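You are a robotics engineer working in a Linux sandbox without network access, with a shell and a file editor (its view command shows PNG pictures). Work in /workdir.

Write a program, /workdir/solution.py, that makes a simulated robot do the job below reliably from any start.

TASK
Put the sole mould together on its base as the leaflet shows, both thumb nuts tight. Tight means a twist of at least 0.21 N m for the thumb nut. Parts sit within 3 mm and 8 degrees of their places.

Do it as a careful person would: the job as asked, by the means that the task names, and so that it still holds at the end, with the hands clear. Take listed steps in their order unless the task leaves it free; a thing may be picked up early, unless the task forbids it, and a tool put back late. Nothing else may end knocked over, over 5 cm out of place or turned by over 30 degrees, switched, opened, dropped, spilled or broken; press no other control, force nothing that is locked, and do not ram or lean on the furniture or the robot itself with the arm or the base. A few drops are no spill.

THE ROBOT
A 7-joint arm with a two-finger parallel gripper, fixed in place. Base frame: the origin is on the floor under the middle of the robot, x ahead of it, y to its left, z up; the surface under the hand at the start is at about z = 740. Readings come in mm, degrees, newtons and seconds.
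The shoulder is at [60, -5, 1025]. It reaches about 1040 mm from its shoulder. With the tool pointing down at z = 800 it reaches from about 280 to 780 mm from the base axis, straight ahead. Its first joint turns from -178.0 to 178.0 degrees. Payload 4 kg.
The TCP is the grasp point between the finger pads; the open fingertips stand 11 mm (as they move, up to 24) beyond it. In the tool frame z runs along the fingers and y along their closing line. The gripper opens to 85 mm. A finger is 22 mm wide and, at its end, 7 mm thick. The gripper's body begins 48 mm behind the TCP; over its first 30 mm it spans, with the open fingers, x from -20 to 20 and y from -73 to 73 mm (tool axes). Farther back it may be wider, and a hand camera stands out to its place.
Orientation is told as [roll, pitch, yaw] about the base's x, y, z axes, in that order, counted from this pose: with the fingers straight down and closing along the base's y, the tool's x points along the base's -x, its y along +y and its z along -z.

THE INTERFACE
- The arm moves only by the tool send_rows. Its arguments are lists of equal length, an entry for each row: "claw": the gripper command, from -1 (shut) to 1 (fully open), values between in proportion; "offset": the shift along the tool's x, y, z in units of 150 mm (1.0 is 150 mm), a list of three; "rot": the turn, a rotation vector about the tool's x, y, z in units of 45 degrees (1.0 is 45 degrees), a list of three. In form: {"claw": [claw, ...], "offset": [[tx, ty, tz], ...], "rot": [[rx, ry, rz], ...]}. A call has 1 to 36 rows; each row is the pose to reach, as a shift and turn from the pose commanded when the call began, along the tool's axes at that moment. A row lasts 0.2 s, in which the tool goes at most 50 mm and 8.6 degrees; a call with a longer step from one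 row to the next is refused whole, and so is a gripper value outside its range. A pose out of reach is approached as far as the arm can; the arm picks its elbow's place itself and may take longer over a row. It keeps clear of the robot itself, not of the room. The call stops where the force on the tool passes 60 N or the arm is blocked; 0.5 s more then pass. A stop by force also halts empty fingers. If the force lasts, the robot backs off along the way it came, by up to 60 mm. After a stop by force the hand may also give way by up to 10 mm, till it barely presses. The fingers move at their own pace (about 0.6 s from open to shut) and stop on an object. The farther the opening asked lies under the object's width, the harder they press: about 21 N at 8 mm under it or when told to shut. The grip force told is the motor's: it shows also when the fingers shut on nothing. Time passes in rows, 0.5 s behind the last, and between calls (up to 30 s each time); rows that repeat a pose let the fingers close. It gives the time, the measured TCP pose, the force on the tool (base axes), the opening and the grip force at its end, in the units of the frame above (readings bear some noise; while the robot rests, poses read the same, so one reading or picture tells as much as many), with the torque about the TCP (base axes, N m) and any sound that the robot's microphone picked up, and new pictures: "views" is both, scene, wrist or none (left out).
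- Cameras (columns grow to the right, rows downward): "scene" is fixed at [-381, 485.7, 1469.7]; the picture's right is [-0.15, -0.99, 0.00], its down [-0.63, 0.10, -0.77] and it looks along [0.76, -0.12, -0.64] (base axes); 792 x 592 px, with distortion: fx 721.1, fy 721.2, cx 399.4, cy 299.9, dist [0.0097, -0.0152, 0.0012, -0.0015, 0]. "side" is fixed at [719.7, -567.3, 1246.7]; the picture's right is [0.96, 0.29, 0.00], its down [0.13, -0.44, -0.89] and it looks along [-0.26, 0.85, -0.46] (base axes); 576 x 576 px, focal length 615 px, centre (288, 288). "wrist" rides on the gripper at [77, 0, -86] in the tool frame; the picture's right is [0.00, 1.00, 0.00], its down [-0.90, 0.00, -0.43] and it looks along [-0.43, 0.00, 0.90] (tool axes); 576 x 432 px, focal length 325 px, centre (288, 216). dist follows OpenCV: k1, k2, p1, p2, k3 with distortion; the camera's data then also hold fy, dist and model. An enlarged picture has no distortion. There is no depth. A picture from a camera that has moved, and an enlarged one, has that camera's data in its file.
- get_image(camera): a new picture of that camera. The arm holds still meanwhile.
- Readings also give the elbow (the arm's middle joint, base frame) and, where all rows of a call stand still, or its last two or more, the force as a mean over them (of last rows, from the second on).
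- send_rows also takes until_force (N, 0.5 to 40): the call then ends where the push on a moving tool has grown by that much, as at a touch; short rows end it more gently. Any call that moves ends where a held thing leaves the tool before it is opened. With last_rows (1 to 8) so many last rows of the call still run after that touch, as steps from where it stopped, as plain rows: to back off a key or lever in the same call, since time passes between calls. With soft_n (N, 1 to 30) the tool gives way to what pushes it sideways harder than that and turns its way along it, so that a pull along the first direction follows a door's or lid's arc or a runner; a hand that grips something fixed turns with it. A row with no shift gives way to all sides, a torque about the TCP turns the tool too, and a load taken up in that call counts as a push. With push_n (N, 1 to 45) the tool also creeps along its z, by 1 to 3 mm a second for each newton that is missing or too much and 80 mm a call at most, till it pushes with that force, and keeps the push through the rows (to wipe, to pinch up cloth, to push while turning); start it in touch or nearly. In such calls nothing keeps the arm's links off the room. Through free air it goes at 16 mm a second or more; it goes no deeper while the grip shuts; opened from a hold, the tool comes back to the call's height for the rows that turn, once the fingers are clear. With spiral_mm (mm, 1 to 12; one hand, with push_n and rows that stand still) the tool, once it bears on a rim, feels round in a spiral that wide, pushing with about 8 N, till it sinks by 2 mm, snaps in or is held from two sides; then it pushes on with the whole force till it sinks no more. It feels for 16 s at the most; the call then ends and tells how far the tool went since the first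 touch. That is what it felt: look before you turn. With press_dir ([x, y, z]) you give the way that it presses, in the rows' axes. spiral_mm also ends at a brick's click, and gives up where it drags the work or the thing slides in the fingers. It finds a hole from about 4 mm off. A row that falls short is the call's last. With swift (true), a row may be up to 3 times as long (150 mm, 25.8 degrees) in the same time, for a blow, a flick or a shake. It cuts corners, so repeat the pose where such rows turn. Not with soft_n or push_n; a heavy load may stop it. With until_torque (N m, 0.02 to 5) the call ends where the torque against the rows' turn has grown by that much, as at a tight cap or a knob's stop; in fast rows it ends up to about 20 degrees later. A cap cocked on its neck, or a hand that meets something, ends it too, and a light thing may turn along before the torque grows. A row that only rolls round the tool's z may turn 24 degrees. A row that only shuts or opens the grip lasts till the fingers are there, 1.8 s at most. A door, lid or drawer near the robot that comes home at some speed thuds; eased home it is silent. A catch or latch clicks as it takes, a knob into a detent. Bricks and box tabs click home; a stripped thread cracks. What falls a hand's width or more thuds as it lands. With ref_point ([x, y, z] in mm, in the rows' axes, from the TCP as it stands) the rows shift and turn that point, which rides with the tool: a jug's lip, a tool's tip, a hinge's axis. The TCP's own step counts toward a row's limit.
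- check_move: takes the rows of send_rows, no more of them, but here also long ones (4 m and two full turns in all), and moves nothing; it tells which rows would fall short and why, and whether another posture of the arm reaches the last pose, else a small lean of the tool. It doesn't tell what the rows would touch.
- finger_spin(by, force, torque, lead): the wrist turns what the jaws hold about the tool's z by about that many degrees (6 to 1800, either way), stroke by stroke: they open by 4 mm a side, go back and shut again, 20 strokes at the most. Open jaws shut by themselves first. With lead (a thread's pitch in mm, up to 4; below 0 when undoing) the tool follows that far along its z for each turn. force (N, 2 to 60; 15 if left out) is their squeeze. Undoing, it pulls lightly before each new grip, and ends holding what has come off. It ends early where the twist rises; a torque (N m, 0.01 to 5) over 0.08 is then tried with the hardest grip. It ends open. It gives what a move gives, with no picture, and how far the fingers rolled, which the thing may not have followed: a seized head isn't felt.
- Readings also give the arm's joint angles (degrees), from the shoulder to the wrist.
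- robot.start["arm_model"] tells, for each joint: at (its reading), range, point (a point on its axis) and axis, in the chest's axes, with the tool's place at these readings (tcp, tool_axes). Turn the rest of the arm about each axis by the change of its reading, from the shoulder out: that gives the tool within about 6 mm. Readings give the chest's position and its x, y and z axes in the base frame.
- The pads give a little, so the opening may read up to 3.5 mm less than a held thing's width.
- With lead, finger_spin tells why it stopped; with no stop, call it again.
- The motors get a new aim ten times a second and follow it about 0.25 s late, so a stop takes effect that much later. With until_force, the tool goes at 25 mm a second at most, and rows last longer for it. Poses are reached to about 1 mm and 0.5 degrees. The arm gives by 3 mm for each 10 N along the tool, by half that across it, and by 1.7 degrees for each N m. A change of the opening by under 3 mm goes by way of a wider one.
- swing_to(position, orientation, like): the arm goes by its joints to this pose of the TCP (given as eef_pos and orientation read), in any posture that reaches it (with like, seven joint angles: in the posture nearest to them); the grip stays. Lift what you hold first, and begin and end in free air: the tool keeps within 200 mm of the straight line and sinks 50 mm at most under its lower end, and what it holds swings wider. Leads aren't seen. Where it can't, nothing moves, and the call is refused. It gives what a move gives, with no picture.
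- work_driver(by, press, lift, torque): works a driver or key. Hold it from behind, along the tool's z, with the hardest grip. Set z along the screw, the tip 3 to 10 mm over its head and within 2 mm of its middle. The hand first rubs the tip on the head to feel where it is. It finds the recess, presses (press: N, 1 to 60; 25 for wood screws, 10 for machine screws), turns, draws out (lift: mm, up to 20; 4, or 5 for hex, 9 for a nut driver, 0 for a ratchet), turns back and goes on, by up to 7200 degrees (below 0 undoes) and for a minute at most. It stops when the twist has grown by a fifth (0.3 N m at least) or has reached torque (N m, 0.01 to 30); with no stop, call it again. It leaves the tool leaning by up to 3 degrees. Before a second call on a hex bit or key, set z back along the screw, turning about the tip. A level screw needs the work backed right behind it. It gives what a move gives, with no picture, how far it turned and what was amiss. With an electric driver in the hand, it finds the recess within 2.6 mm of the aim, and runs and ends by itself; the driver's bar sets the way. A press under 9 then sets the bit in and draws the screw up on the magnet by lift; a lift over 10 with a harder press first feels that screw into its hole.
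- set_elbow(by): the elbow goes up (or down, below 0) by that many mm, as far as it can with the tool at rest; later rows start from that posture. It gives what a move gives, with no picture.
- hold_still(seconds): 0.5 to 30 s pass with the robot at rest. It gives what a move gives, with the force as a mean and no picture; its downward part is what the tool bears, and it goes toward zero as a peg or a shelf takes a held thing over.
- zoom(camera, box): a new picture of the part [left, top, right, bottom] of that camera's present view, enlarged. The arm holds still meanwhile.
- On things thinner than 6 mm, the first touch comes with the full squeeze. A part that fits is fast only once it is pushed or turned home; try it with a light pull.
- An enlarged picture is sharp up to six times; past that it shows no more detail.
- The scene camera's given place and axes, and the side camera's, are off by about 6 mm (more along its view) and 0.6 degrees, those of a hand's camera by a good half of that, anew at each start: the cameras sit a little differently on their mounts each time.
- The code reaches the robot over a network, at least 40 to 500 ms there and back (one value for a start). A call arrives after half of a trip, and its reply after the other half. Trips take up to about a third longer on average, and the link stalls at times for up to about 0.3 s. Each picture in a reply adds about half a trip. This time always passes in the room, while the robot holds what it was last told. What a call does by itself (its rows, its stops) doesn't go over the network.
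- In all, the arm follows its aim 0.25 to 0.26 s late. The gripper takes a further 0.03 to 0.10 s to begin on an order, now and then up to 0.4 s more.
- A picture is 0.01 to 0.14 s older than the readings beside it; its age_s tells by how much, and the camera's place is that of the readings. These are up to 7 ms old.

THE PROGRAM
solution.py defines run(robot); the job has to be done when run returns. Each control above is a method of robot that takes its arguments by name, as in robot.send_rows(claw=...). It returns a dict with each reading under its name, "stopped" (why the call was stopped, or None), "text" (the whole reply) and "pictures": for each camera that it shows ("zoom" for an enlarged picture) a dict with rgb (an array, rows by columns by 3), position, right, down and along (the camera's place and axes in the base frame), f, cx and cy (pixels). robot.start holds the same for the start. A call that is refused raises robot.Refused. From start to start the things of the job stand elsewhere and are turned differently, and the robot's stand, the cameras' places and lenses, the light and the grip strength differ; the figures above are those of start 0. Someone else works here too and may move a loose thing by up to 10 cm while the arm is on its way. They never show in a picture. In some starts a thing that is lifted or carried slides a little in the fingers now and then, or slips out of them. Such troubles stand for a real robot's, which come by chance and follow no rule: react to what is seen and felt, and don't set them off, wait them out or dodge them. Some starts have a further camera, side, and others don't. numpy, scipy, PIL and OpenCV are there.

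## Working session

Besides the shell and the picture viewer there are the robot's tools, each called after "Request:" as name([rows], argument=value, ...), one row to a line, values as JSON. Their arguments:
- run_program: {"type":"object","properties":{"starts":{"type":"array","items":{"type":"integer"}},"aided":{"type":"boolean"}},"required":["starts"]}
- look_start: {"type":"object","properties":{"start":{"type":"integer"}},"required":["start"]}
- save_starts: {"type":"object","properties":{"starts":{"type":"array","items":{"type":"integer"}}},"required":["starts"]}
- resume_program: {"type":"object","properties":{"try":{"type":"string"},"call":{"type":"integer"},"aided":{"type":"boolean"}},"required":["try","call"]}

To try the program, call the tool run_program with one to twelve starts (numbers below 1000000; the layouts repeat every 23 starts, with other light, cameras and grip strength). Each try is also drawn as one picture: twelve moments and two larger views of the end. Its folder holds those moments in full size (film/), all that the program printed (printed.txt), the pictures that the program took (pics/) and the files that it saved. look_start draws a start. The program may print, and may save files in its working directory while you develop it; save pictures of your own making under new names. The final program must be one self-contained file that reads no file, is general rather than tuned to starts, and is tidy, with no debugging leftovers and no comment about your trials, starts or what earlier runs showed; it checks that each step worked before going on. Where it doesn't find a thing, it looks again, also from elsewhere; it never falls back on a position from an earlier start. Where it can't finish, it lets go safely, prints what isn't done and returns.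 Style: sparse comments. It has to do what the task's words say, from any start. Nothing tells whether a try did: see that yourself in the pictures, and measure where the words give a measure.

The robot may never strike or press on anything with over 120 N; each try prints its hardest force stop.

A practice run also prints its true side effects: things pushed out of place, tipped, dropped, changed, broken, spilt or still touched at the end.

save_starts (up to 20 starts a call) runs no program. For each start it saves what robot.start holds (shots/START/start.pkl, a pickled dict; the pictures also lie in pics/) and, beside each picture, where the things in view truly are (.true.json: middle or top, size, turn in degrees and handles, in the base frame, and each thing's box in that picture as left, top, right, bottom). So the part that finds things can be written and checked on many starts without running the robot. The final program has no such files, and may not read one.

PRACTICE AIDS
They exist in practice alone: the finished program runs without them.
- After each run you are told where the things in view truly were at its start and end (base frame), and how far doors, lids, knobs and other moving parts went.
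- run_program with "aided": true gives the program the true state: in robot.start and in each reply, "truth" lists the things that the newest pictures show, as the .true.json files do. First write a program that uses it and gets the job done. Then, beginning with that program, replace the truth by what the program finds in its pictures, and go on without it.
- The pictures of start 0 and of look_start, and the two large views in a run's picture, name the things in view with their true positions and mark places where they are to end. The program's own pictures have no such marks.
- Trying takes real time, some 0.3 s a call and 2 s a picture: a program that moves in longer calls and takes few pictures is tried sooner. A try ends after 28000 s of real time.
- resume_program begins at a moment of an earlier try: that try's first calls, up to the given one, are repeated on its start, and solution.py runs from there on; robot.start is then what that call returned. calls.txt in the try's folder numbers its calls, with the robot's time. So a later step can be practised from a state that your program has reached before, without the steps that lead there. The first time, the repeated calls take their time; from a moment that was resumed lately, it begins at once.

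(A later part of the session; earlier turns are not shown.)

Request:
run_program(starts=[138,139,140,141,142,143,144,145,150,20,21,22])

```text
start 138: the program ran to its end; ended at 1194 s after 647 calls; force stops 0; side effects: none; picture: runs/042_start138/film.png
truly, at the start (base frame, mm): mould base middle [472.0, 315.0, 776.0], turned -42.0 degrees; heel insert middle [589.0, 480.0, 746.0], turned -133.0 degrees; waist insert middle [208.0, 365.0, 746.0], turned -139.0 degrees; ball insert middle [471.0, 513.0, 746.0], turned -175.0 degrees; toe insert middle [609.0, -52.0, 746.0], turned 49.0 degrees; heel core middle [345.0, 234.0, 744.0], turned 76.0 degrees; size plug middle [114.0, 651.0, 750.0], turned -97.0 degrees; guide pin middle [655.0, 107.0, 769.0], turned -56.0 degrees; guide pin middle [683.0, 66.0, 769.0], turned -56.0 degrees; guide pin middle [711.0, 24.0, 769.0], turned -56.0 degrees; guide pin middle [739.0, -17.0, 769.0], turned -56.0 degrees; side frame middle [231.0, 495.0, 752.0], turned 112.0 degrees; side frame middle [364.0, 679.0, 752.0], turned -80.0 degrees; mould lid middle [780.0, 207.0, 752.0], turned 150.0 degrees; sprue bush middle [493.0, 132.0, 753.0], turned 55.0 degrees; washer middle [627.0, 58.0, 769.0], turned -56.0 degrees
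truly, at the end (base frame, mm): mould base middle [472.0, 315.0, 776.0], turned -42.0 degrees; heel insert middle [430.0, 350.0, 766.0], turned -42.0 degrees; waist insert middle [459.0, 322.0, 766.0], turned -42.0 degrees; ball insert middle [489.0, 300.0, 766.0], turned -42.0 degrees; toe insert middle [516.0, 277.0, 766.0], turned -42.0 degrees; heel core middle [431.0, 350.0, 776.0], turned -42.0 degrees; size plug middle [460.0, 323.0, 770.0], turned -141.0 degrees; guide pin middle [393.0, 337.0, 770.0], turned -23.0 degrees; guide pin middle [442.0, 391.0, 770.0], turned -8.0 degrees; guide pin middle [503.0, 238.0, 770.0], turned -23.0 degrees; guide pin middle [551.0, 292.0, 770.0], turned -7.0 degrees; side frame middle [456.0, 296.0, 772.0], turned -42.0 degrees; side frame middle [489.0, 332.0, 772.0], turned -42.0 degrees; mould lid middle [473.0, 315.0, 796.0], turned 138.0 degrees; sprue bush middle [473.0, 315.0, 806.0], turned 87.0 degrees; washer middle [395.0, 385.0, 794.0], turned -123.0 degrees
Trying again: the fingers missed the ball insert.
The mould is together; the thumb nuts hold 0.36 and 0.34 N m.

start 139: the program ran to its end; ended at 1297 s after 731 calls; force stops 0; side effects: none; picture: runs/042_start139/film.png
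truly, at the start (base frame, mm): mould base middle [483.0, 538.0, 776.0], turned -23.0 degrees; heel insert middle [332.0, 474.0, 746.0], turned 4.0 degrees; waist insert middle [527.0, 142.0, 746.0], turned -80.0 degrees; ball insert middle [403.0, 379.0, 746.0], turned -109.0 degrees; toe insert middle [297.0, 384.0, 746.0], turned 132.0 degrees; heel core middle [190.0, 494.0, 744.0], turned -69.0 degrees; size plug middle [236.0, 443.0, 750.0], turned 62.0 degrees; guide pin middle [559.0, 312.0, 769.0], turned -47.0 degrees; guide pin middle [593.0, 275.0, 769.0], turned -47.0 degrees; guide pin middle [627.0, 238.0, 769.0], turned -47.0 degrees; guide pin middle [661.0, 202.0, 769.0], turned -47.0 degrees; side frame middle [205.0, 652.0, 752.0], turned -48.0 degrees; side frame middle [297.0, 775.0, 752.0], turned 168.0 degrees; mould lid middle [773.0, 328.0, 752.0], turned -136.0 degrees; sprue bush middle [419.0, 240.0, 753.0], turned 129.0 degrees; washer middle [539.0, 259.0, 769.0], turned -47.0 degrees
truly, at the end (base frame, mm): mould base middle [483.0, 538.0, 776.0], turned -23.0 degrees; heel insert middle [432.0, 557.0, 766.0], turned -23.0 degrees; waist insert middle [468.0, 541.0, 766.0], turned -23.0 degrees; ball insert middle [504.0, 530.0, 766.0], turned -22.0 degrees; toe insert middle [538.0, 518.0, 766.0], turned -23.0 degrees; heel core middle [433.0, 557.0, 776.0], turned 158.0 degrees; size plug middle [468.0, 542.0, 770.0], turned 115.0 degrees; guide pin middle [429.0, 600.0, 770.0], turned -98.0 degrees; guide pin middle [538.0, 477.0, 770.0], turned 50.0 degrees; guide pin middle [627.0, 238.0, 769.0], turned -47.0 degrees; guide pin middle [566.0, 543.0, 770.0], turned 82.0 degrees; side frame middle [474.0, 516.0, 772.0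], turned -22.0 degrees; side frame middle [493.0, 562.0, 772.0], turned -22.0 degrees; mould lid middle [484.0, 539.0, 796.0], turned 157.0 degrees; sprue bush middle [484.0, 539.0, 806.0], turned 122.0 degrees; washer middle [387.0, 578.0, 794.0], turned -109.0 degrees
Looking again: the arm was stopped on its way.
Trying again: the fingers met something beside the blue side frame.
The mould is together; the thumb nuts hold 0.35 and 0.33 N m.

start 140: the program ran to its end; ended at 1193 s after 656 calls; force stops 0; side effects: none; picture: runs/042_start140/film.png
truly, at the start (base frame, mm): mould base middle [409.0, 524.0, 776.0], turned 135.0 degrees; heel insert middle [432.0, 82.0, 746.0], turned -95.0 degrees; waist insert middle [559.0, 268.0, 746.0], turned 145.0 degrees; ball insert middle [268.0, 386.0, 746.0], turned -150.0 degrees; toe insert middle [591.0, 88.0, 746.0], turned -6.0 degrees; heel core middle [199.0, 291.0, 744.0], turned 41.0 degrees; size plug middle [306.0, 663.0, 750.0], turned -29.0 degrees; guide pin middle [444.0, 277.0, 769.0], turned -45.0 degrees; guide pin middle [479.0, 241.0, 769.0], turned -45.0 degrees; guide pin middle [515.0, 206.0, 769.0], turned -45.0 degrees; guide pin middle [550.0, 170.0, 769.0], turned -45.0 degrees; side frame middle [99.0, 516.0, 752.0], turned -161.0 degrees; side frame middle [203.0, 719.0, 752.0], turned -129.0 degrees; mould lid middle [694.0, 278.0, 752.0], turned -46.0 degrees; sprue bush middle [645.0, 124.0, 753.0], turned 113.0 degrees; washer middle [426.0, 224.0, 769.0], turned -45.0 degrees
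truly, at the end (base frame, mm): mould base middle [409.0, 524.0, 776.0], turned 135.0 degrees; heel insert middle [449.0, 487.0, 766.0], turned 134.0 degrees; waist insert middle [422.0, 516.0, 766.0], turned 135.0 degrees; ball insert middle [393.0, 540.0, 766.0], turned 134.0 degrees; toe insert middle [367.0, 564.0, 766.0], turned 135.0 degrees; heel core middle [448.0, 488.0, 776.0], turned 135.0 degrees; size plug middle [421.0, 516.0, 770.0], turned 0.0 degrees; guide pin middle [486.0, 497.0, 770.0], turned 60.0 degrees; guide pin middle [435.0, 446.0, 770.0], turned 75.0 degrees; guide pin middle [382.0, 603.0, 770.0], turned 30.0 degrees; guide pin middle [331.0, 551.0, 770.0], turned 90.0 degrees; side frame middle [426.0, 542.0, 772.0], turned 135.0 degrees; side frame middle [392.0, 507.0, 772.0], turned 135.0 degrees; mould lid middle [409.0, 525.0, 796.0], turned -45.0 degrees; sprue bush middle [409.0, 525.0, 806.0], turned -112.0 degrees; washer middle [481.0, 450.0, 794.0], turned -31.0 degrees
Trying again: the fingers missed the waist insert.
The mould is together; the thumb nuts hold 0.49 and 0.40 N m.

start 141: the program ran to its end; ended at 1222 s after 674 calls; force stops 0; side effects: none; picture: runs/042_start141/film.png
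truly, at the start (base frame, mm): mould base middle [391.0, 539.0, 776.0], turned 128.0 degrees; heel insert middle [32.0, 567.0, 746.0], turned 92.0 degrees; waist insert middle [491.0, 289.0, 746.0], turned -70.0 degrees; ball insert middle [355.0, 353.0, 746.0], turned 118.0 degrees; toe insert middle [203.0, 555.0, 746.0], turned -165.0 degrees; heel core middle [344.0, 727.0, 744.0], turned -140.0 degrees; size plug middle [274.0, 751.0, 750.0], turned 56.0 degrees; guide pin middle [554.0, 238.0, 769.0], turned -42.0 degrees; guide pin middle [591.0, 205.0, 769.0], turned -42.0 degrees; guide pin middle [629.0, 171.0, 769.0], turned -42.0 degrees; guide pin middle [666.0, 138.0, 769.0], turned -42.0 degrees; side frame middle [191.0, 438.0, 752.0], turned -55.0 degrees; side frame middle [132.0, 686.0, 752.0], turned 54.0 degrees; mould lid middle [739.0, 318.0, 752.0], turned -111.0 degrees; sprue bush middle [429.0, 249.0, 753.0], turned -153.0 degrees; washer middle [539.0, 184.0, 769.0], turned -42.0 degrees
truly, at the end (base frame, mm): mould base middle [391.0, 539.0, 776.0], turned 128.0 degrees; heel insert middle [426.0, 497.0, 766.0], turned 127.0 degrees; waist insert middle [403.0, 529.0, 766.0], turned 127.0 degrees; ball insert middle [377.0, 557.0, 766.0], turned 128.0 degrees; toe insert middle [354.0, 584.0, 766.0], turned 128.0 degrees; heel core middle [426.0, 498.0, 776.0], turned -52.0 degrees; size plug middle [402.0, 528.0, 770.0], turned 20.0 degrees; guide pin middle [465.0, 503.0, 770.0], turned 83.0 degrees; guide pin middle [408.0, 459.0, 770.0], turned 86.0 degrees; guide pin middle [374.0, 620.0, 770.0], turned 132.0 degrees; guide pin middle [318.0, 576.0, 770.0], turned 86.0 degrees; side frame middle [411.0, 555.0, 772.0],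 turned 128.0 degrees; side frame middle [372.0, 525.0, 772.0], turned 128.0 degrees; mould lid middle [391.0, 539.0, 796.0], turned -52.0 degrees; sprue bush middle [391.0, 539.0, 806.0], turned -41.0 degrees; washer middle [454.0, 457.0, 794.0], turned -33.0 degrees
Trying again: the part slipped out of the fingers.
The mould is together; the thumb nuts hold 0.40 and 0.34 N m.

start 142: the program ran to its end; ended at 1582 s after 758 calls; force stops 0; side effects: none; picture: runs/042_start142/film.png
truly, at the start (base frame, mm): mould base middle [228.0, -487.0, 776.0], turned -137.0 degrees; heel insert middle [318.0, -131.0, 746.0], turned 94.0 degrees; waist insert middle [48.0, -427.0, 746.0], turned -116.0 degrees; ball insert middle [349.0, -343.0, 746.0], turned 172.0 degrees; toe insert middle [-9.0, -511.0, 746.0], turned -104.0 degrees; heel core middle [292.0, -249.0, 744.0], turned 11.0 degrees; size plug middle [102.0, -298.0, 750.0], turned -95.0 degrees; guide pin middle [80.0, -628.0, 769.0], turned -136.0 degrees; guide pin middle [44.0, -663.0, 769.0], turned -136.0 degrees; guide pin middle [8.0, -698.0, 769.0], turned -136.0 degrees; guide pin middle [-27.0, -733.0, 769.0], turned -136.0 degrees; side frame middle [473.0, -252.0, 752.0], turned -111.0 degrees; side frame middle [597.0, -372.0, 752.0], turned -48.0 degrees; mould lid middle [125.0, -835.0, 752.0], turned 155.0 degrees; sprue bush middle [81.0, -492.0, 753.0], turned 122.0 degrees; washer middle [27.0, -609.0, 769.0], turned -136.0 degrees
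truly, at the end (base frame, mm): mould base middle [228.0, -486.0, 776.0], turned -137.0 degrees; heel insert middle [266.0, -448.0, 766.0], turned -137.0 degrees; waist insert middle [236.0, -474.0, 766.0], turned -137.0 degrees; ball insert middle [212.0, -502.0, 766.0], turned -137.0 degrees; toe insert middle [187.0, -527.0, 766.0], turned -137.0 degrees; heel core middle [266.0, -448.0, 776.0], turned -137.0 degrees; size plug middle [237.0, -474.0, 770.0], turned 85.0 degrees; guide pin middle [257.0, -410.0, 770.0], turned -108.0 degrees; guide pin middle [307.0, -462.0, 770.0], turned -107.0 degrees; guide pin middle [150.0, -511.0, 770.0], turned -92.0 degrees; guide pin middle [198.0, -564.0, 770.0], turned 148.0 degrees; side frame middle [211.0, -469.0, 772.0], turned -137.0 degrees; side frame middle [245.0, -503.0, 772.0], turned -137.0 degrees; mould lid middle [228.0, -487.0, 796.0], turned -137.0 degrees; sprue bush middle [228.0, -488.0, 806.0], turned 165.0 degrees; washer middle [304.0, -415.0, 794.0], turned 125.0 degrees
Trying again: the part slipped out of the fingers.
Trying again: the fingers missed the heel core.
Trying again: the part slipped out of the fingers.
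The mould is together; the thumb nuts hold 0.35 and 0.32 N m.

start 143: the program ran to its end; ended at 1413 s after 698 calls; force stops 0; side effects: none; picture: runs/042_start143/film.png
truly, at the start (base frame, mm): mould base middle [554.0, 235.0, 776.0], turned -27.0 degrees; heel insert middle [387.0, 183.0, 746.0], turned 66.0 degrees; waist insert middle [543.0, -27.0, 746.0], turned 77.0 degrees; ball insert middle [153.0, 477.0, 746.0], turned -170.0 degrees; toe insert middle [491.0, 448.0, 746.0], turned -74.0 degrees; heel core middle [236.0, 368.0, 744.0], turned -59.0 degrees; size plug middle [442.0, 169.0, 750.0], turned -120.0 degrees; guide pin middle [668.0, 39.0, 769.0], turned -45.0 degrees; guide pin middle [704.0, 3.0, 769.0], turned -45.0 degrees; guide pin middle [739.0, -32.0, 769.0], turned -45.0 degrees; guide pin middle [774.0, -67.0, 769.0], turned -45.0 degrees; side frame middle [279.0, 405.0, 752.0], turned -45.0 degrees; side frame middle [448.0, 568.0, 752.0], turned 68.0 degrees; mould lid middle [896.0, 92.0, 752.0], turned -115.0 degrees; sprue bush middle [762.0, -211.0, 753.0], turned 81.0 degrees; washer middle [651.0, -14.0, 769.0], turned -45.0 degrees
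truly, at the end (base frame, mm): mould base middle [554.0, 235.0, 776.0], turned -27.0 degrees; heel insert middle [505.0, 258.0, 766.0], turned -27.0 degrees; waist insert middle [540.0, 238.0, 766.0], turned -27.0 degrees; ball insert middle [574.0, 225.0, 766.0], turned -27.0 degrees; toe insert middle [607.0, 210.0, 766.0], turned -28.0 degrees; heel core middle [506.0, 257.0, 776.0], turned -27.0 degrees; size plug middle [540.0, 239.0, 770.0], turned -116.0 degrees; guide pin middle [472.0, 236.0, 770.0], turned -12.0 degrees; guide pin middle [505.0, 300.0, 770.0], turned -12.0 degrees; guide pin middle [604.0, 169.0, 770.0], turned -12.0 degrees; guide pin middle [637.0, 233.0, 770.0], turned -118.0 degrees; side frame middle [544.0, 212.0, 772.0], turned -27.0 degrees; side frame middle [566.0, 257.0, 772.0], turned -27.0 degrees; mould lid middle [554.0, 235.0, 796.0], turned -27.0 degrees; sprue bush middle [554.0, 235.0, 806.0], turned 159.0 degrees; washer middle [461.0, 282.0, 794.0], turned -142.0 degrees
Trying again: the fingers missed the heel insert.
The mould is together; the thumb nuts hold 0.49 and 0.33 N m.

start 144: the program ran to its end; ended at 1215 s after 671 calls; force stops 0; side effects: none; picture: runs/042_start144/film.png
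truly, at the start (base frame, mm): mould base middle [455.0, 477.0, 776.0], turned 127.0 degrees; heel insert middle [183.0, 431.0, 746.0], turned 74.0 degrees; waist insert middle [629.0, 491.0, 746.0], turned 34.0 degrees; ball insert middle [356.0, 641.0, 746.0], turned -21.0 degrees; toe insert middle [327.0, 336.0, 746.0], turned -154.0 degrees; heel core middle [381.0, 375.0, 744.0], turned -79.0 degrees; size plug middle [193.0, 589.0, 750.0], turned 47.0 degrees; guide pin middle [555.0, 322.0, 769.0], turned -44.0 degrees; guide pin middle [591.0, 287.0, 769.0], turned -44.0 degrees; guide pin middle [627.0, 252.0, 769.0], turned -44.0 degrees; guide pin middle [663.0, 217.0, 769.0], turned -44.0 degrees; side frame middle [215.0, 658.0, 752.0], turned -52.0 degrees; side frame middle [217.0, 842.0, 752.0], turned 99.0 degrees; mould lid middle [764.0, 341.0, 752.0], turned -54.0 degrees; sprue bush middle [456.0, 208.0, 753.0], turned -79.0 degrees; washer middle [538.0, 269.0, 769.0], turned -44.0 degrees
truly, at the end (base frame, mm): mould base middle [455.0, 477.0, 776.0], turned 127.0 degrees; heel insert middle [490.0, 435.0, 766.0], turned 127.0 degrees; waist insert middle [467.0, 467.0, 766.0], turned 128.0 degrees; ball insert middle [442.0, 494.0, 766.0], turned 127.0 degrees; toe insert middle [419.0, 522.0, 766.0], turned 128.0 degrees; heel core middle [489.0, 436.0, 776.0], turned -53.0 degrees; size plug middle [466.0, 467.0, 770.0], turned 116.0 degrees; guide pin middle [529.0, 440.0, 770.0], turned 68.0 degrees; guide pin middle [471.0, 396.0, 770.0], turned 70.0 degrees; guide pin middle [439.0, 558.0, 770.0], turned -21.0 degrees; guide pin middle [381.0, 514.0, 770.0], turned 83.0 degrees; side frame middle [475.0, 492.0, 772.0], turned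 128.0 degrees; side frame middle [436.0, 462.0, 772.0], turned 127.0 degrees; mould lid middle [454.0, 477.0, 796.0], turned -52.0 degrees; sprue bush middle [454.0, 477.0, 806.0], turned 33.0 degrees; washer middle [518.0, 394.0, 794.0], turned -30.0 degrees
Trying again: the fingers missed the thumb nut.
The mould is together; the thumb nuts hold 0.44 and 0.32 N m.

start 145: the program ran to its end; ended at 1275 s after 678 calls; force stops 0; side effects: none; picture: runs/042_start145/film.png
truly, at the start (base frame, mm): mould base middle [364.0, 501.0, 776.0], turned 0.0 degrees; heel insert middle [239.0, 350.0, 746.0], turned 121.0 degrees; waist insert middle [343.0, 387.0, 746.0], turned 27.0 degrees; ball insert middle [350.0, 629.0, 746.0], turned 116.0 degrees; toe insert middle [453.0, 346.0, 746.0], turned -31.0 degrees; heel core middle [272.0, 406.0, 744.0], turned -179.0 degrees; size plug middle [133.0, 420.0, 750.0], turned -154.0 degrees; guide pin middle [557.0, 433.0, 769.0], turned -9.0 degrees; guide pin middle [607.0, 425.0, 769.0], turned -9.0 degrees; guide pin middle [656.0, 417.0, 769.0], turned -9.0 degrees; guide pin middle [706.0, 409.0, 769.0], turned -9.0 degrees; side frame middle [-44.0, 387.0, 752.0], turned -170.0 degrees; side frame middle [19.0, 649.0, 752.0], turned -35.0 degrees; mould lid middle [673.0, 599.0, 752.0], turned -32.0 degrees; sprue bush middle [726.0, 295.0, 753.0], turned 117.0 degrees; washer middle [574.0, 380.0, 769.0], turned -9.0 degrees
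truly, at the end (base frame, mm): mould base middle [364.0, 501.0, 776.0], turned 0.0 degrees; heel insert middle [309.0, 499.0, 766.0], turned 0.0 degrees; waist insert middle [349.0, 498.0, 766.0], turned 0.0 degrees; ball insert middle [386.0, 502.0, 766.0], turned 0.0 degrees; toe insert middle [421.0, 503.0, 766.0], turned 0.0 degrees; heel core middle [310.0, 500.0, 776.0], turned -180.0 degrees; size plug middle [349.0, 499.0, 770.0], turned 177.0 degrees; guide pin middle [290.0, 465.0, 770.0], turned 5.0 degrees; guide pin middle [290.0, 537.0, 770.0], turned 67.0 degrees; guide pin middle [438.0, 465.0, 770.0], turned -83.0 degrees; guide pin middle [438.0, 538.0, 770.0], turned -71.0 degrees; side frame middle [364.0, 477.0, 772.0], turned 0.0 degrees; side frame middle [364.0, 526.0, 772.0], turned 0.0 degrees; mould lid middle [363.0, 501.0, 796.0], turned 0.0 degrees; sprue bush middle [363.0, 501.0, 806.0], turned 176.0 degrees; washer middle [260.0, 502.0, 794.0], turned -105.0 degrees
Trying again: the fingers missed the heel insert.
The mould is together; the thumb nuts hold 0.38 and 0.34 N m.

start 150: the program ran to its end; ended at 1169 s after 696 calls; force stops 0; side effects: none; picture: runs/042_start150/film.png
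truly, at the start (base frame, mm): mould base middle [352.0, 497.0, 776.0], turned -46.0 degrees; heel insert middle [472.0, 177.0, 746.0], turned -93.0 degrees; waist insert middle [265.0, 319.0, 746.0], turned 122.0 degrees; ball insert middle [11.0, 757.0, 746.0], turned -42.0 degrees; toe insert middle [505.0, 506.0, 746.0], turned -47.0 degrees; heel core middle [399.0, 598.0, 744.0], turned -171.0 degrees; size plug middle [370.0, 336.0, 750.0], turned -71.0 degrees; guide pin middle [519.0, 381.0, 769.0], turned -65.0 degrees; guide pin middle [541.0, 336.0, 769.0], turned -65.0 degrees; guide pin middle [562.0, 291.0, 769.0], turned -65.0 degrees; guide pin middle [583.0, 246.0, 769.0], turned -65.0 degrees; side frame middle [96.0, 580.0, 752.0], turned -77.0 degrees; side frame middle [222.0, 791.0, 752.0], turned -65.0 degrees; mould lid middle [686.0, 360.0, 752.0], turned 136.0 degrees; sprue bush middle [648.0, 72.0, 753.0], turned 156.0 degrees; washer middle [485.0, 338.0, 769.0], turned -65.0 degrees
truly, at the end (base frame, mm): mould base middle [352.0, 498.0, 776.0], turned -46.0 degrees; heel insert middle [312.0, 535.0, 766.0], turned -46.0 degrees; waist insert middle [339.0, 506.0, 766.0], turned -46.0 degrees; ball insert middle [367.0, 482.0, 766.0], turned -46.0 degrees; toe insert middle [394.0, 458.0, 766.0], turned -46.0 degrees; heel core middle [313.0, 535.0, 776.0], turned -46.0 degrees; size plug middle [340.0, 507.0, 770.0], turned -61.0 degrees; guide pin middle [429.0, 470.0, 770.0], turned -51.0 degrees; guide pin middle [378.0, 419.0, 770.0], turned -51.0 degrees; guide pin middle [326.0, 576.0, 770.0], turned -36.0 degrees; guide pin middle [275.0, 526.0, 771.0], turned -21.0 degrees; side frame middle [334.0, 481.0, 772.0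], turned -46.0 degrees; side frame middle [370.0, 515.0, 772.0], turned -46.0 degrees; mould lid middle [353.0, 498.0, 796.0], turned 134.0 degrees; sprue bush middle [353.0, 499.0, 806.0], turned -70.0 degrees; washer middle [424.0, 423.0, 794.0], turned -126.0 degrees
The mould is together; the thumb nuts hold 0.37 and 0.39 N m.

start 20: the program ran to its end; ended at 1337 s after 766 calls; force stops 0; side effects: none; picture: runs/042_start20/film.png
truly, at the start (base frame, mm): mould base middle [538.0, 445.0, 776.0], turned -44.0 degrees; heel insert middle [385.0, 374.0, 746.0], turned 8.0 degrees; waist insert middle [771.0, 224.0, 746.0], turned -18.0 degrees; ball insert middle [359.0, 456.0, 746.0], turned -2.0 degrees; toe insert middle [647.0, 577.0, 746.0], turned 5.0 degrees; heel core middle [479.0, 280.0, 744.0], turned 24.0 degrees; size plug middle [391.0, 532.0, 750.0], turned 55.0 degrees; guide pin middle [635.0, 199.0, 769.0], turned -35.0 degrees; guide pin middle [676.0, 170.0, 769.0], turned -35.0 degrees; guide pin middle [717.0, 141.0, 769.0], turned -35.0 degrees; guide pin middle [758.0, 112.0, 769.0], turned -35.0 degrees; side frame middle [275.0, 771.0, 752.0], turned -114.0 degrees; side frame middle [367.0, 642.0, 752.0], turned 17.0 degrees; mould lid middle [841.0, 336.0, 752.0], turned -37.0 degrees; sprue bush middle [761.0, 188.0, 753.0], turned -122.0 degrees; washer middle [627.0, 144.0, 769.0], turned -35.0 degrees
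truly, at the end (base frame, mm): mould base middle [538.0, 445.0, 776.0], turned -44.0 degrees; heel insert middle [497.0, 482.0, 766.0], turned -44.0 degrees; waist insert middle [525.0, 453.0, 766.0], turned -44.0 degrees; ball insert middle [554.0, 430.0, 766.0], turned -44.0 degrees; toe insert middle [581.0, 407.0, 766.0], turned -44.0 degrees; heel core middle [498.0, 481.0, 776.0], turned -44.0 degrees; size plug middle [526.0, 454.0, 770.0], turned 41.0 degrees; guide pin middle [459.0, 471.0, 770.0], turned -19.0 degrees; guide pin middle [510.0, 523.0, 770.0], turned -19.0 degrees; guide pin middle [566.0, 368.0, 770.0], turned -5.0 degrees; guide pin middle [616.0, 420.0, 770.0], turned -34.0 degrees; side frame middle [521.0, 428.0, 772.0], turned -44.0 degrees; side frame middle [555.0, 463.0, 772.0], turned -44.0 degrees; mould lid middle [538.0, 446.0, 796.0], turned -44.0 degrees; sprue bush middle [538.0, 446.0, 806.0], turned -74.0 degrees; washer middle [463.0, 517.0, 794.0], turned -123.0 degrees
Trying again: the fingers met something beside the waist insert.
Trying again: the fingers met something beside the waist insert.
Trying again: the fingers met something beside the waist insert.
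Trying again: the fingers met something beside the waist insert.
The mould is together; the thumb nuts hold 0.60 and 0.43 N m.

start 21: the program ran to its end; ended at 1369 s after 820 calls; force stops 0; side effects: none; picture: runs/042_start21/film.png
truly, at the start (base frame, mm): mould base middle [507.0, 465.0, 776.0], turned 43.0 degrees; heel insert middle [342.0, 524.0, 746.0], turned -112.0 degrees; waist insert middle [448.0, 238.0, 746.0], turned -67.0 degrees; ball insert middle [226.0, 443.0, 746.0], turned -78.0 degrees; toe insert middle [661.0, 406.0, 746.0], turned -47.0 degrees; heel core middle [353.0, 298.0, 744.0], turned -3.0 degrees; size plug middle [350.0, 460.0, 750.0], turned -48.0 degrees; guide pin middle [598.0, 251.0, 769.0], turned -45.0 degrees; guide pin middle [633.0, 216.0, 769.0], turned -45.0 degrees; guide pin middle [668.0, 180.0, 769.0], turned -45.0 degrees; guide pin middle [704.0, 145.0, 769.0], turned -45.0 degrees; side frame middle [262.0, 609.0, 752.0], turned -116.0 degrees; side frame middle [434.0, 690.0, 752.0], turned -39.0 degrees; mould lid middle [863.0, 304.0, 752.0], turned 29.0 degrees; sprue bush middle [510.0, 127.0, 753.0], turned 81.0 degrees; washer middle [580.0, 198.0, 769.0], turned -45.0 degrees
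truly, at the end (base frame, mm): mould base middle [507.0, 465.0, 776.0], turned 43.0 degrees; heel insert middle [469.0, 426.0, 766.0], turned 43.0 degrees; waist insert middle [499.0, 453.0, 766.0], turned 43.0 degrees; ball insert middle [523.0, 481.0, 766.0], turned 42.0 degrees; toe insert middle [548.0, 505.0, 766.0], turned 43.0 degrees; heel core middle [469.0, 427.0, 776.0], turned 43.0 degrees; size plug middle [498.0, 454.0, 770.0], turned -4.0 degrees; guide pin middle [478.0, 388.0, 770.0], turned -17.0 degrees; guide pin middle [428.0, 441.0, 770.0], turned -17.0 degrees; guide pin middle [586.0, 489.0, 770.0], turned 73.0 degrees; guide pin middle [537.0, 541.0, 770.0], turned 88.0 degrees; side frame middle [524.0, 448.0, 772.0], turned 43.0 degrees; side frame middle [490.0, 483.0, 772.0], turned 43.0 degrees; mould lid middle [507.0, 464.0, 796.0], turned 43.0 degrees; sprue bush middle [507.0, 464.0, 806.0], turned 124.0 degrees; washer middle [431.0, 395.0, 794.0], turned -121.0 degrees
Trying again: the size plug does not go in.
The mould is together; the thumb nuts hold 0.37 and 0.33 N m.

start 22: the program ran to its end; ended at 1377 s after 689 calls; force stops 0; side effects: none; picture: runs/042_start22/film.png
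truly, at the start (base frame, mm): mould base middle [527.0, 321.0, 776.0], turned -55.0 degrees; heel insert middle [564.0, 540.0, 746.0], turned -114.0 degrees; waist insert middle [566.0, 22.0, 746.0], turned -75.0 degrees; ball insert middle [424.0, 141.0, 746.0], turned 80.0 degrees; toe insert middle [358.0, 259.0, 746.0], turned -155.0 degrees; heel core middle [59.0, 520.0, 744.0], turned -66.0 degrees; size plug middle [212.0, 458.0, 750.0], turned -39.0 degrees; guide pin middle [638.0, 138.0, 769.0], turned -35.0 degrees; guide pin middle [679.0, 110.0, 769.0], turned -35.0 degrees; guide pin middle [720.0, 81.0, 769.0], turned -35.0 degrees; guide pin middle [761.0, 53.0, 769.0], turned -35.0 degrees; side frame middle [263.0, 542.0, 752.0], turned -47.0 degrees; side frame middle [375.0, 655.0, 752.0], turned 84.0 degrees; mould lid middle [836.0, 241.0, 752.0], turned 43.0 degrees; sprue bush middle [698.0, -117.0, 753.0], turned 172.0 degrees; washer middle [630.0, 83.0, 769.0], turned -35.0 degrees
truly, at the end (base frame, mm): mould base middle [526.0, 321.0, 776.0], turned -55.0 degrees; heel insert middle [493.0, 364.0, 766.0], turned -55.0 degrees; waist insert middle [515.0, 331.0, 766.0], turned -55.0 degrees; ball insert middle [539.0, 303.0, 766.0], turned -56.0 degrees; toe insert middle [561.0, 274.0, 766.0], turned -55.0 degrees; heel core middle [494.0, 364.0, 776.0], turned 125.0 degrees; size plug middle [517.0, 331.0, 770.0], turned -81.0 degrees; guide pin middle [455.0, 360.0, 770.0], turned -10.0 degrees; guide pin middle [514.0, 402.0, 770.0], turned -2.0 degrees; guide pin middle [539.0, 239.0, 770.0], turned -12.0 degrees; guide pin middle [599.0, 280.0, 770.0], turned 16.0 degrees; side frame middle [506.0, 306.0, 772.0], turned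 -55.0 degrees; side frame middle [547.0, 334.0, 772.0], turned -55.0 degrees; mould lid middle [528.0, 320.0, 796.0], turned -55.0 degrees; sprue bush middle [527.0, 321.0, 806.0], turned -169.0 degrees; washer middle [468.0, 406.0, 794.0], turned -132.0 degrees
Trying again: the fingers missed the waist insert.
Trying again: the part slipped out of the fingers.
The mould is together; the thumb nuts hold 0.39 and 0.36 N m.
```

```bash
cd /workdir; ls dev; wc -l dev/*.py solution.py; cat runs/042_start139/printed.txt; ls runs/042_start139 runs/042_start139/film | head -50; ls runs/042_start139/pics | wc -l
```

```text
a_base.py
b_arm.py
c_shapes.py
clean_v1.py
d_vision.py
dbg.py
e1.py
e10.py
e11.py
e12.py
e13.py
e14.py
e15.py
e2.py
e2_fallen.py
e3.py
e4.py
e5.py
e6.py
e7.py
e8.py
e9.py
e_plan.py
ed.py
f_job.py
g_run.py
m1.py
m2.py
m3.py
mk.sh
mkclean.sh
old
old10
old11
old2
old3
old4
old9
p.py
q1.py
st.py
state.py
x0.py
    81 dev/a_base.py
   184 dev/b_arm.py
   171 dev/c_shapes.py
  1818 dev/clean_v1.py
   307 dev/d_vision.py
    74 dev/dbg.py
    24 dev/e1.py
    45 dev/e10.py
    33 dev/e11.py
    13 dev/e12.py
    10 dev/e13.py
    43 dev/e14.py
    32 dev/e15.py
    34 dev/e2.py
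   305 dev/e2_fallen.py
    31 dev/e3.py
    28 dev/e4.py
    17 dev/e5.py
    17 dev/e6.py
    28 dev/e7.py
    32 dev/e8.py
    12 dev/e9.py
   151 dev/e_plan.py
    11 dev/ed.py
   630 dev/f_job.py
    14 dev/g_run.py
     7 dev/m1.py
    12 dev/m2.py
    30 dev/m3.py
     1 dev/p.py
     7 dev/q1.py
     3 dev/st.py
     1 dev/state.py
    66 dev/x0.py
  1818 solution.py
  6090 total
Looking again: the arm was stopped on its way.
Trying again: the fingers met something beside the blue side frame.
The mould is together; the thumb nuts hold 0.35 and 0.33 N m.
runs/042_start139:
calls.txt
film
film.png
pics
printed.txt
solution.py

runs/042_start139/film:
00_0s.png
01_39s.png
02_99s.png
03_146s.png
04_208s.png
05_294s.png
06_452s.png
07_621s.png
08_767s.png
09_903s.png
10_1113s.png
11_1297s.png
244
```

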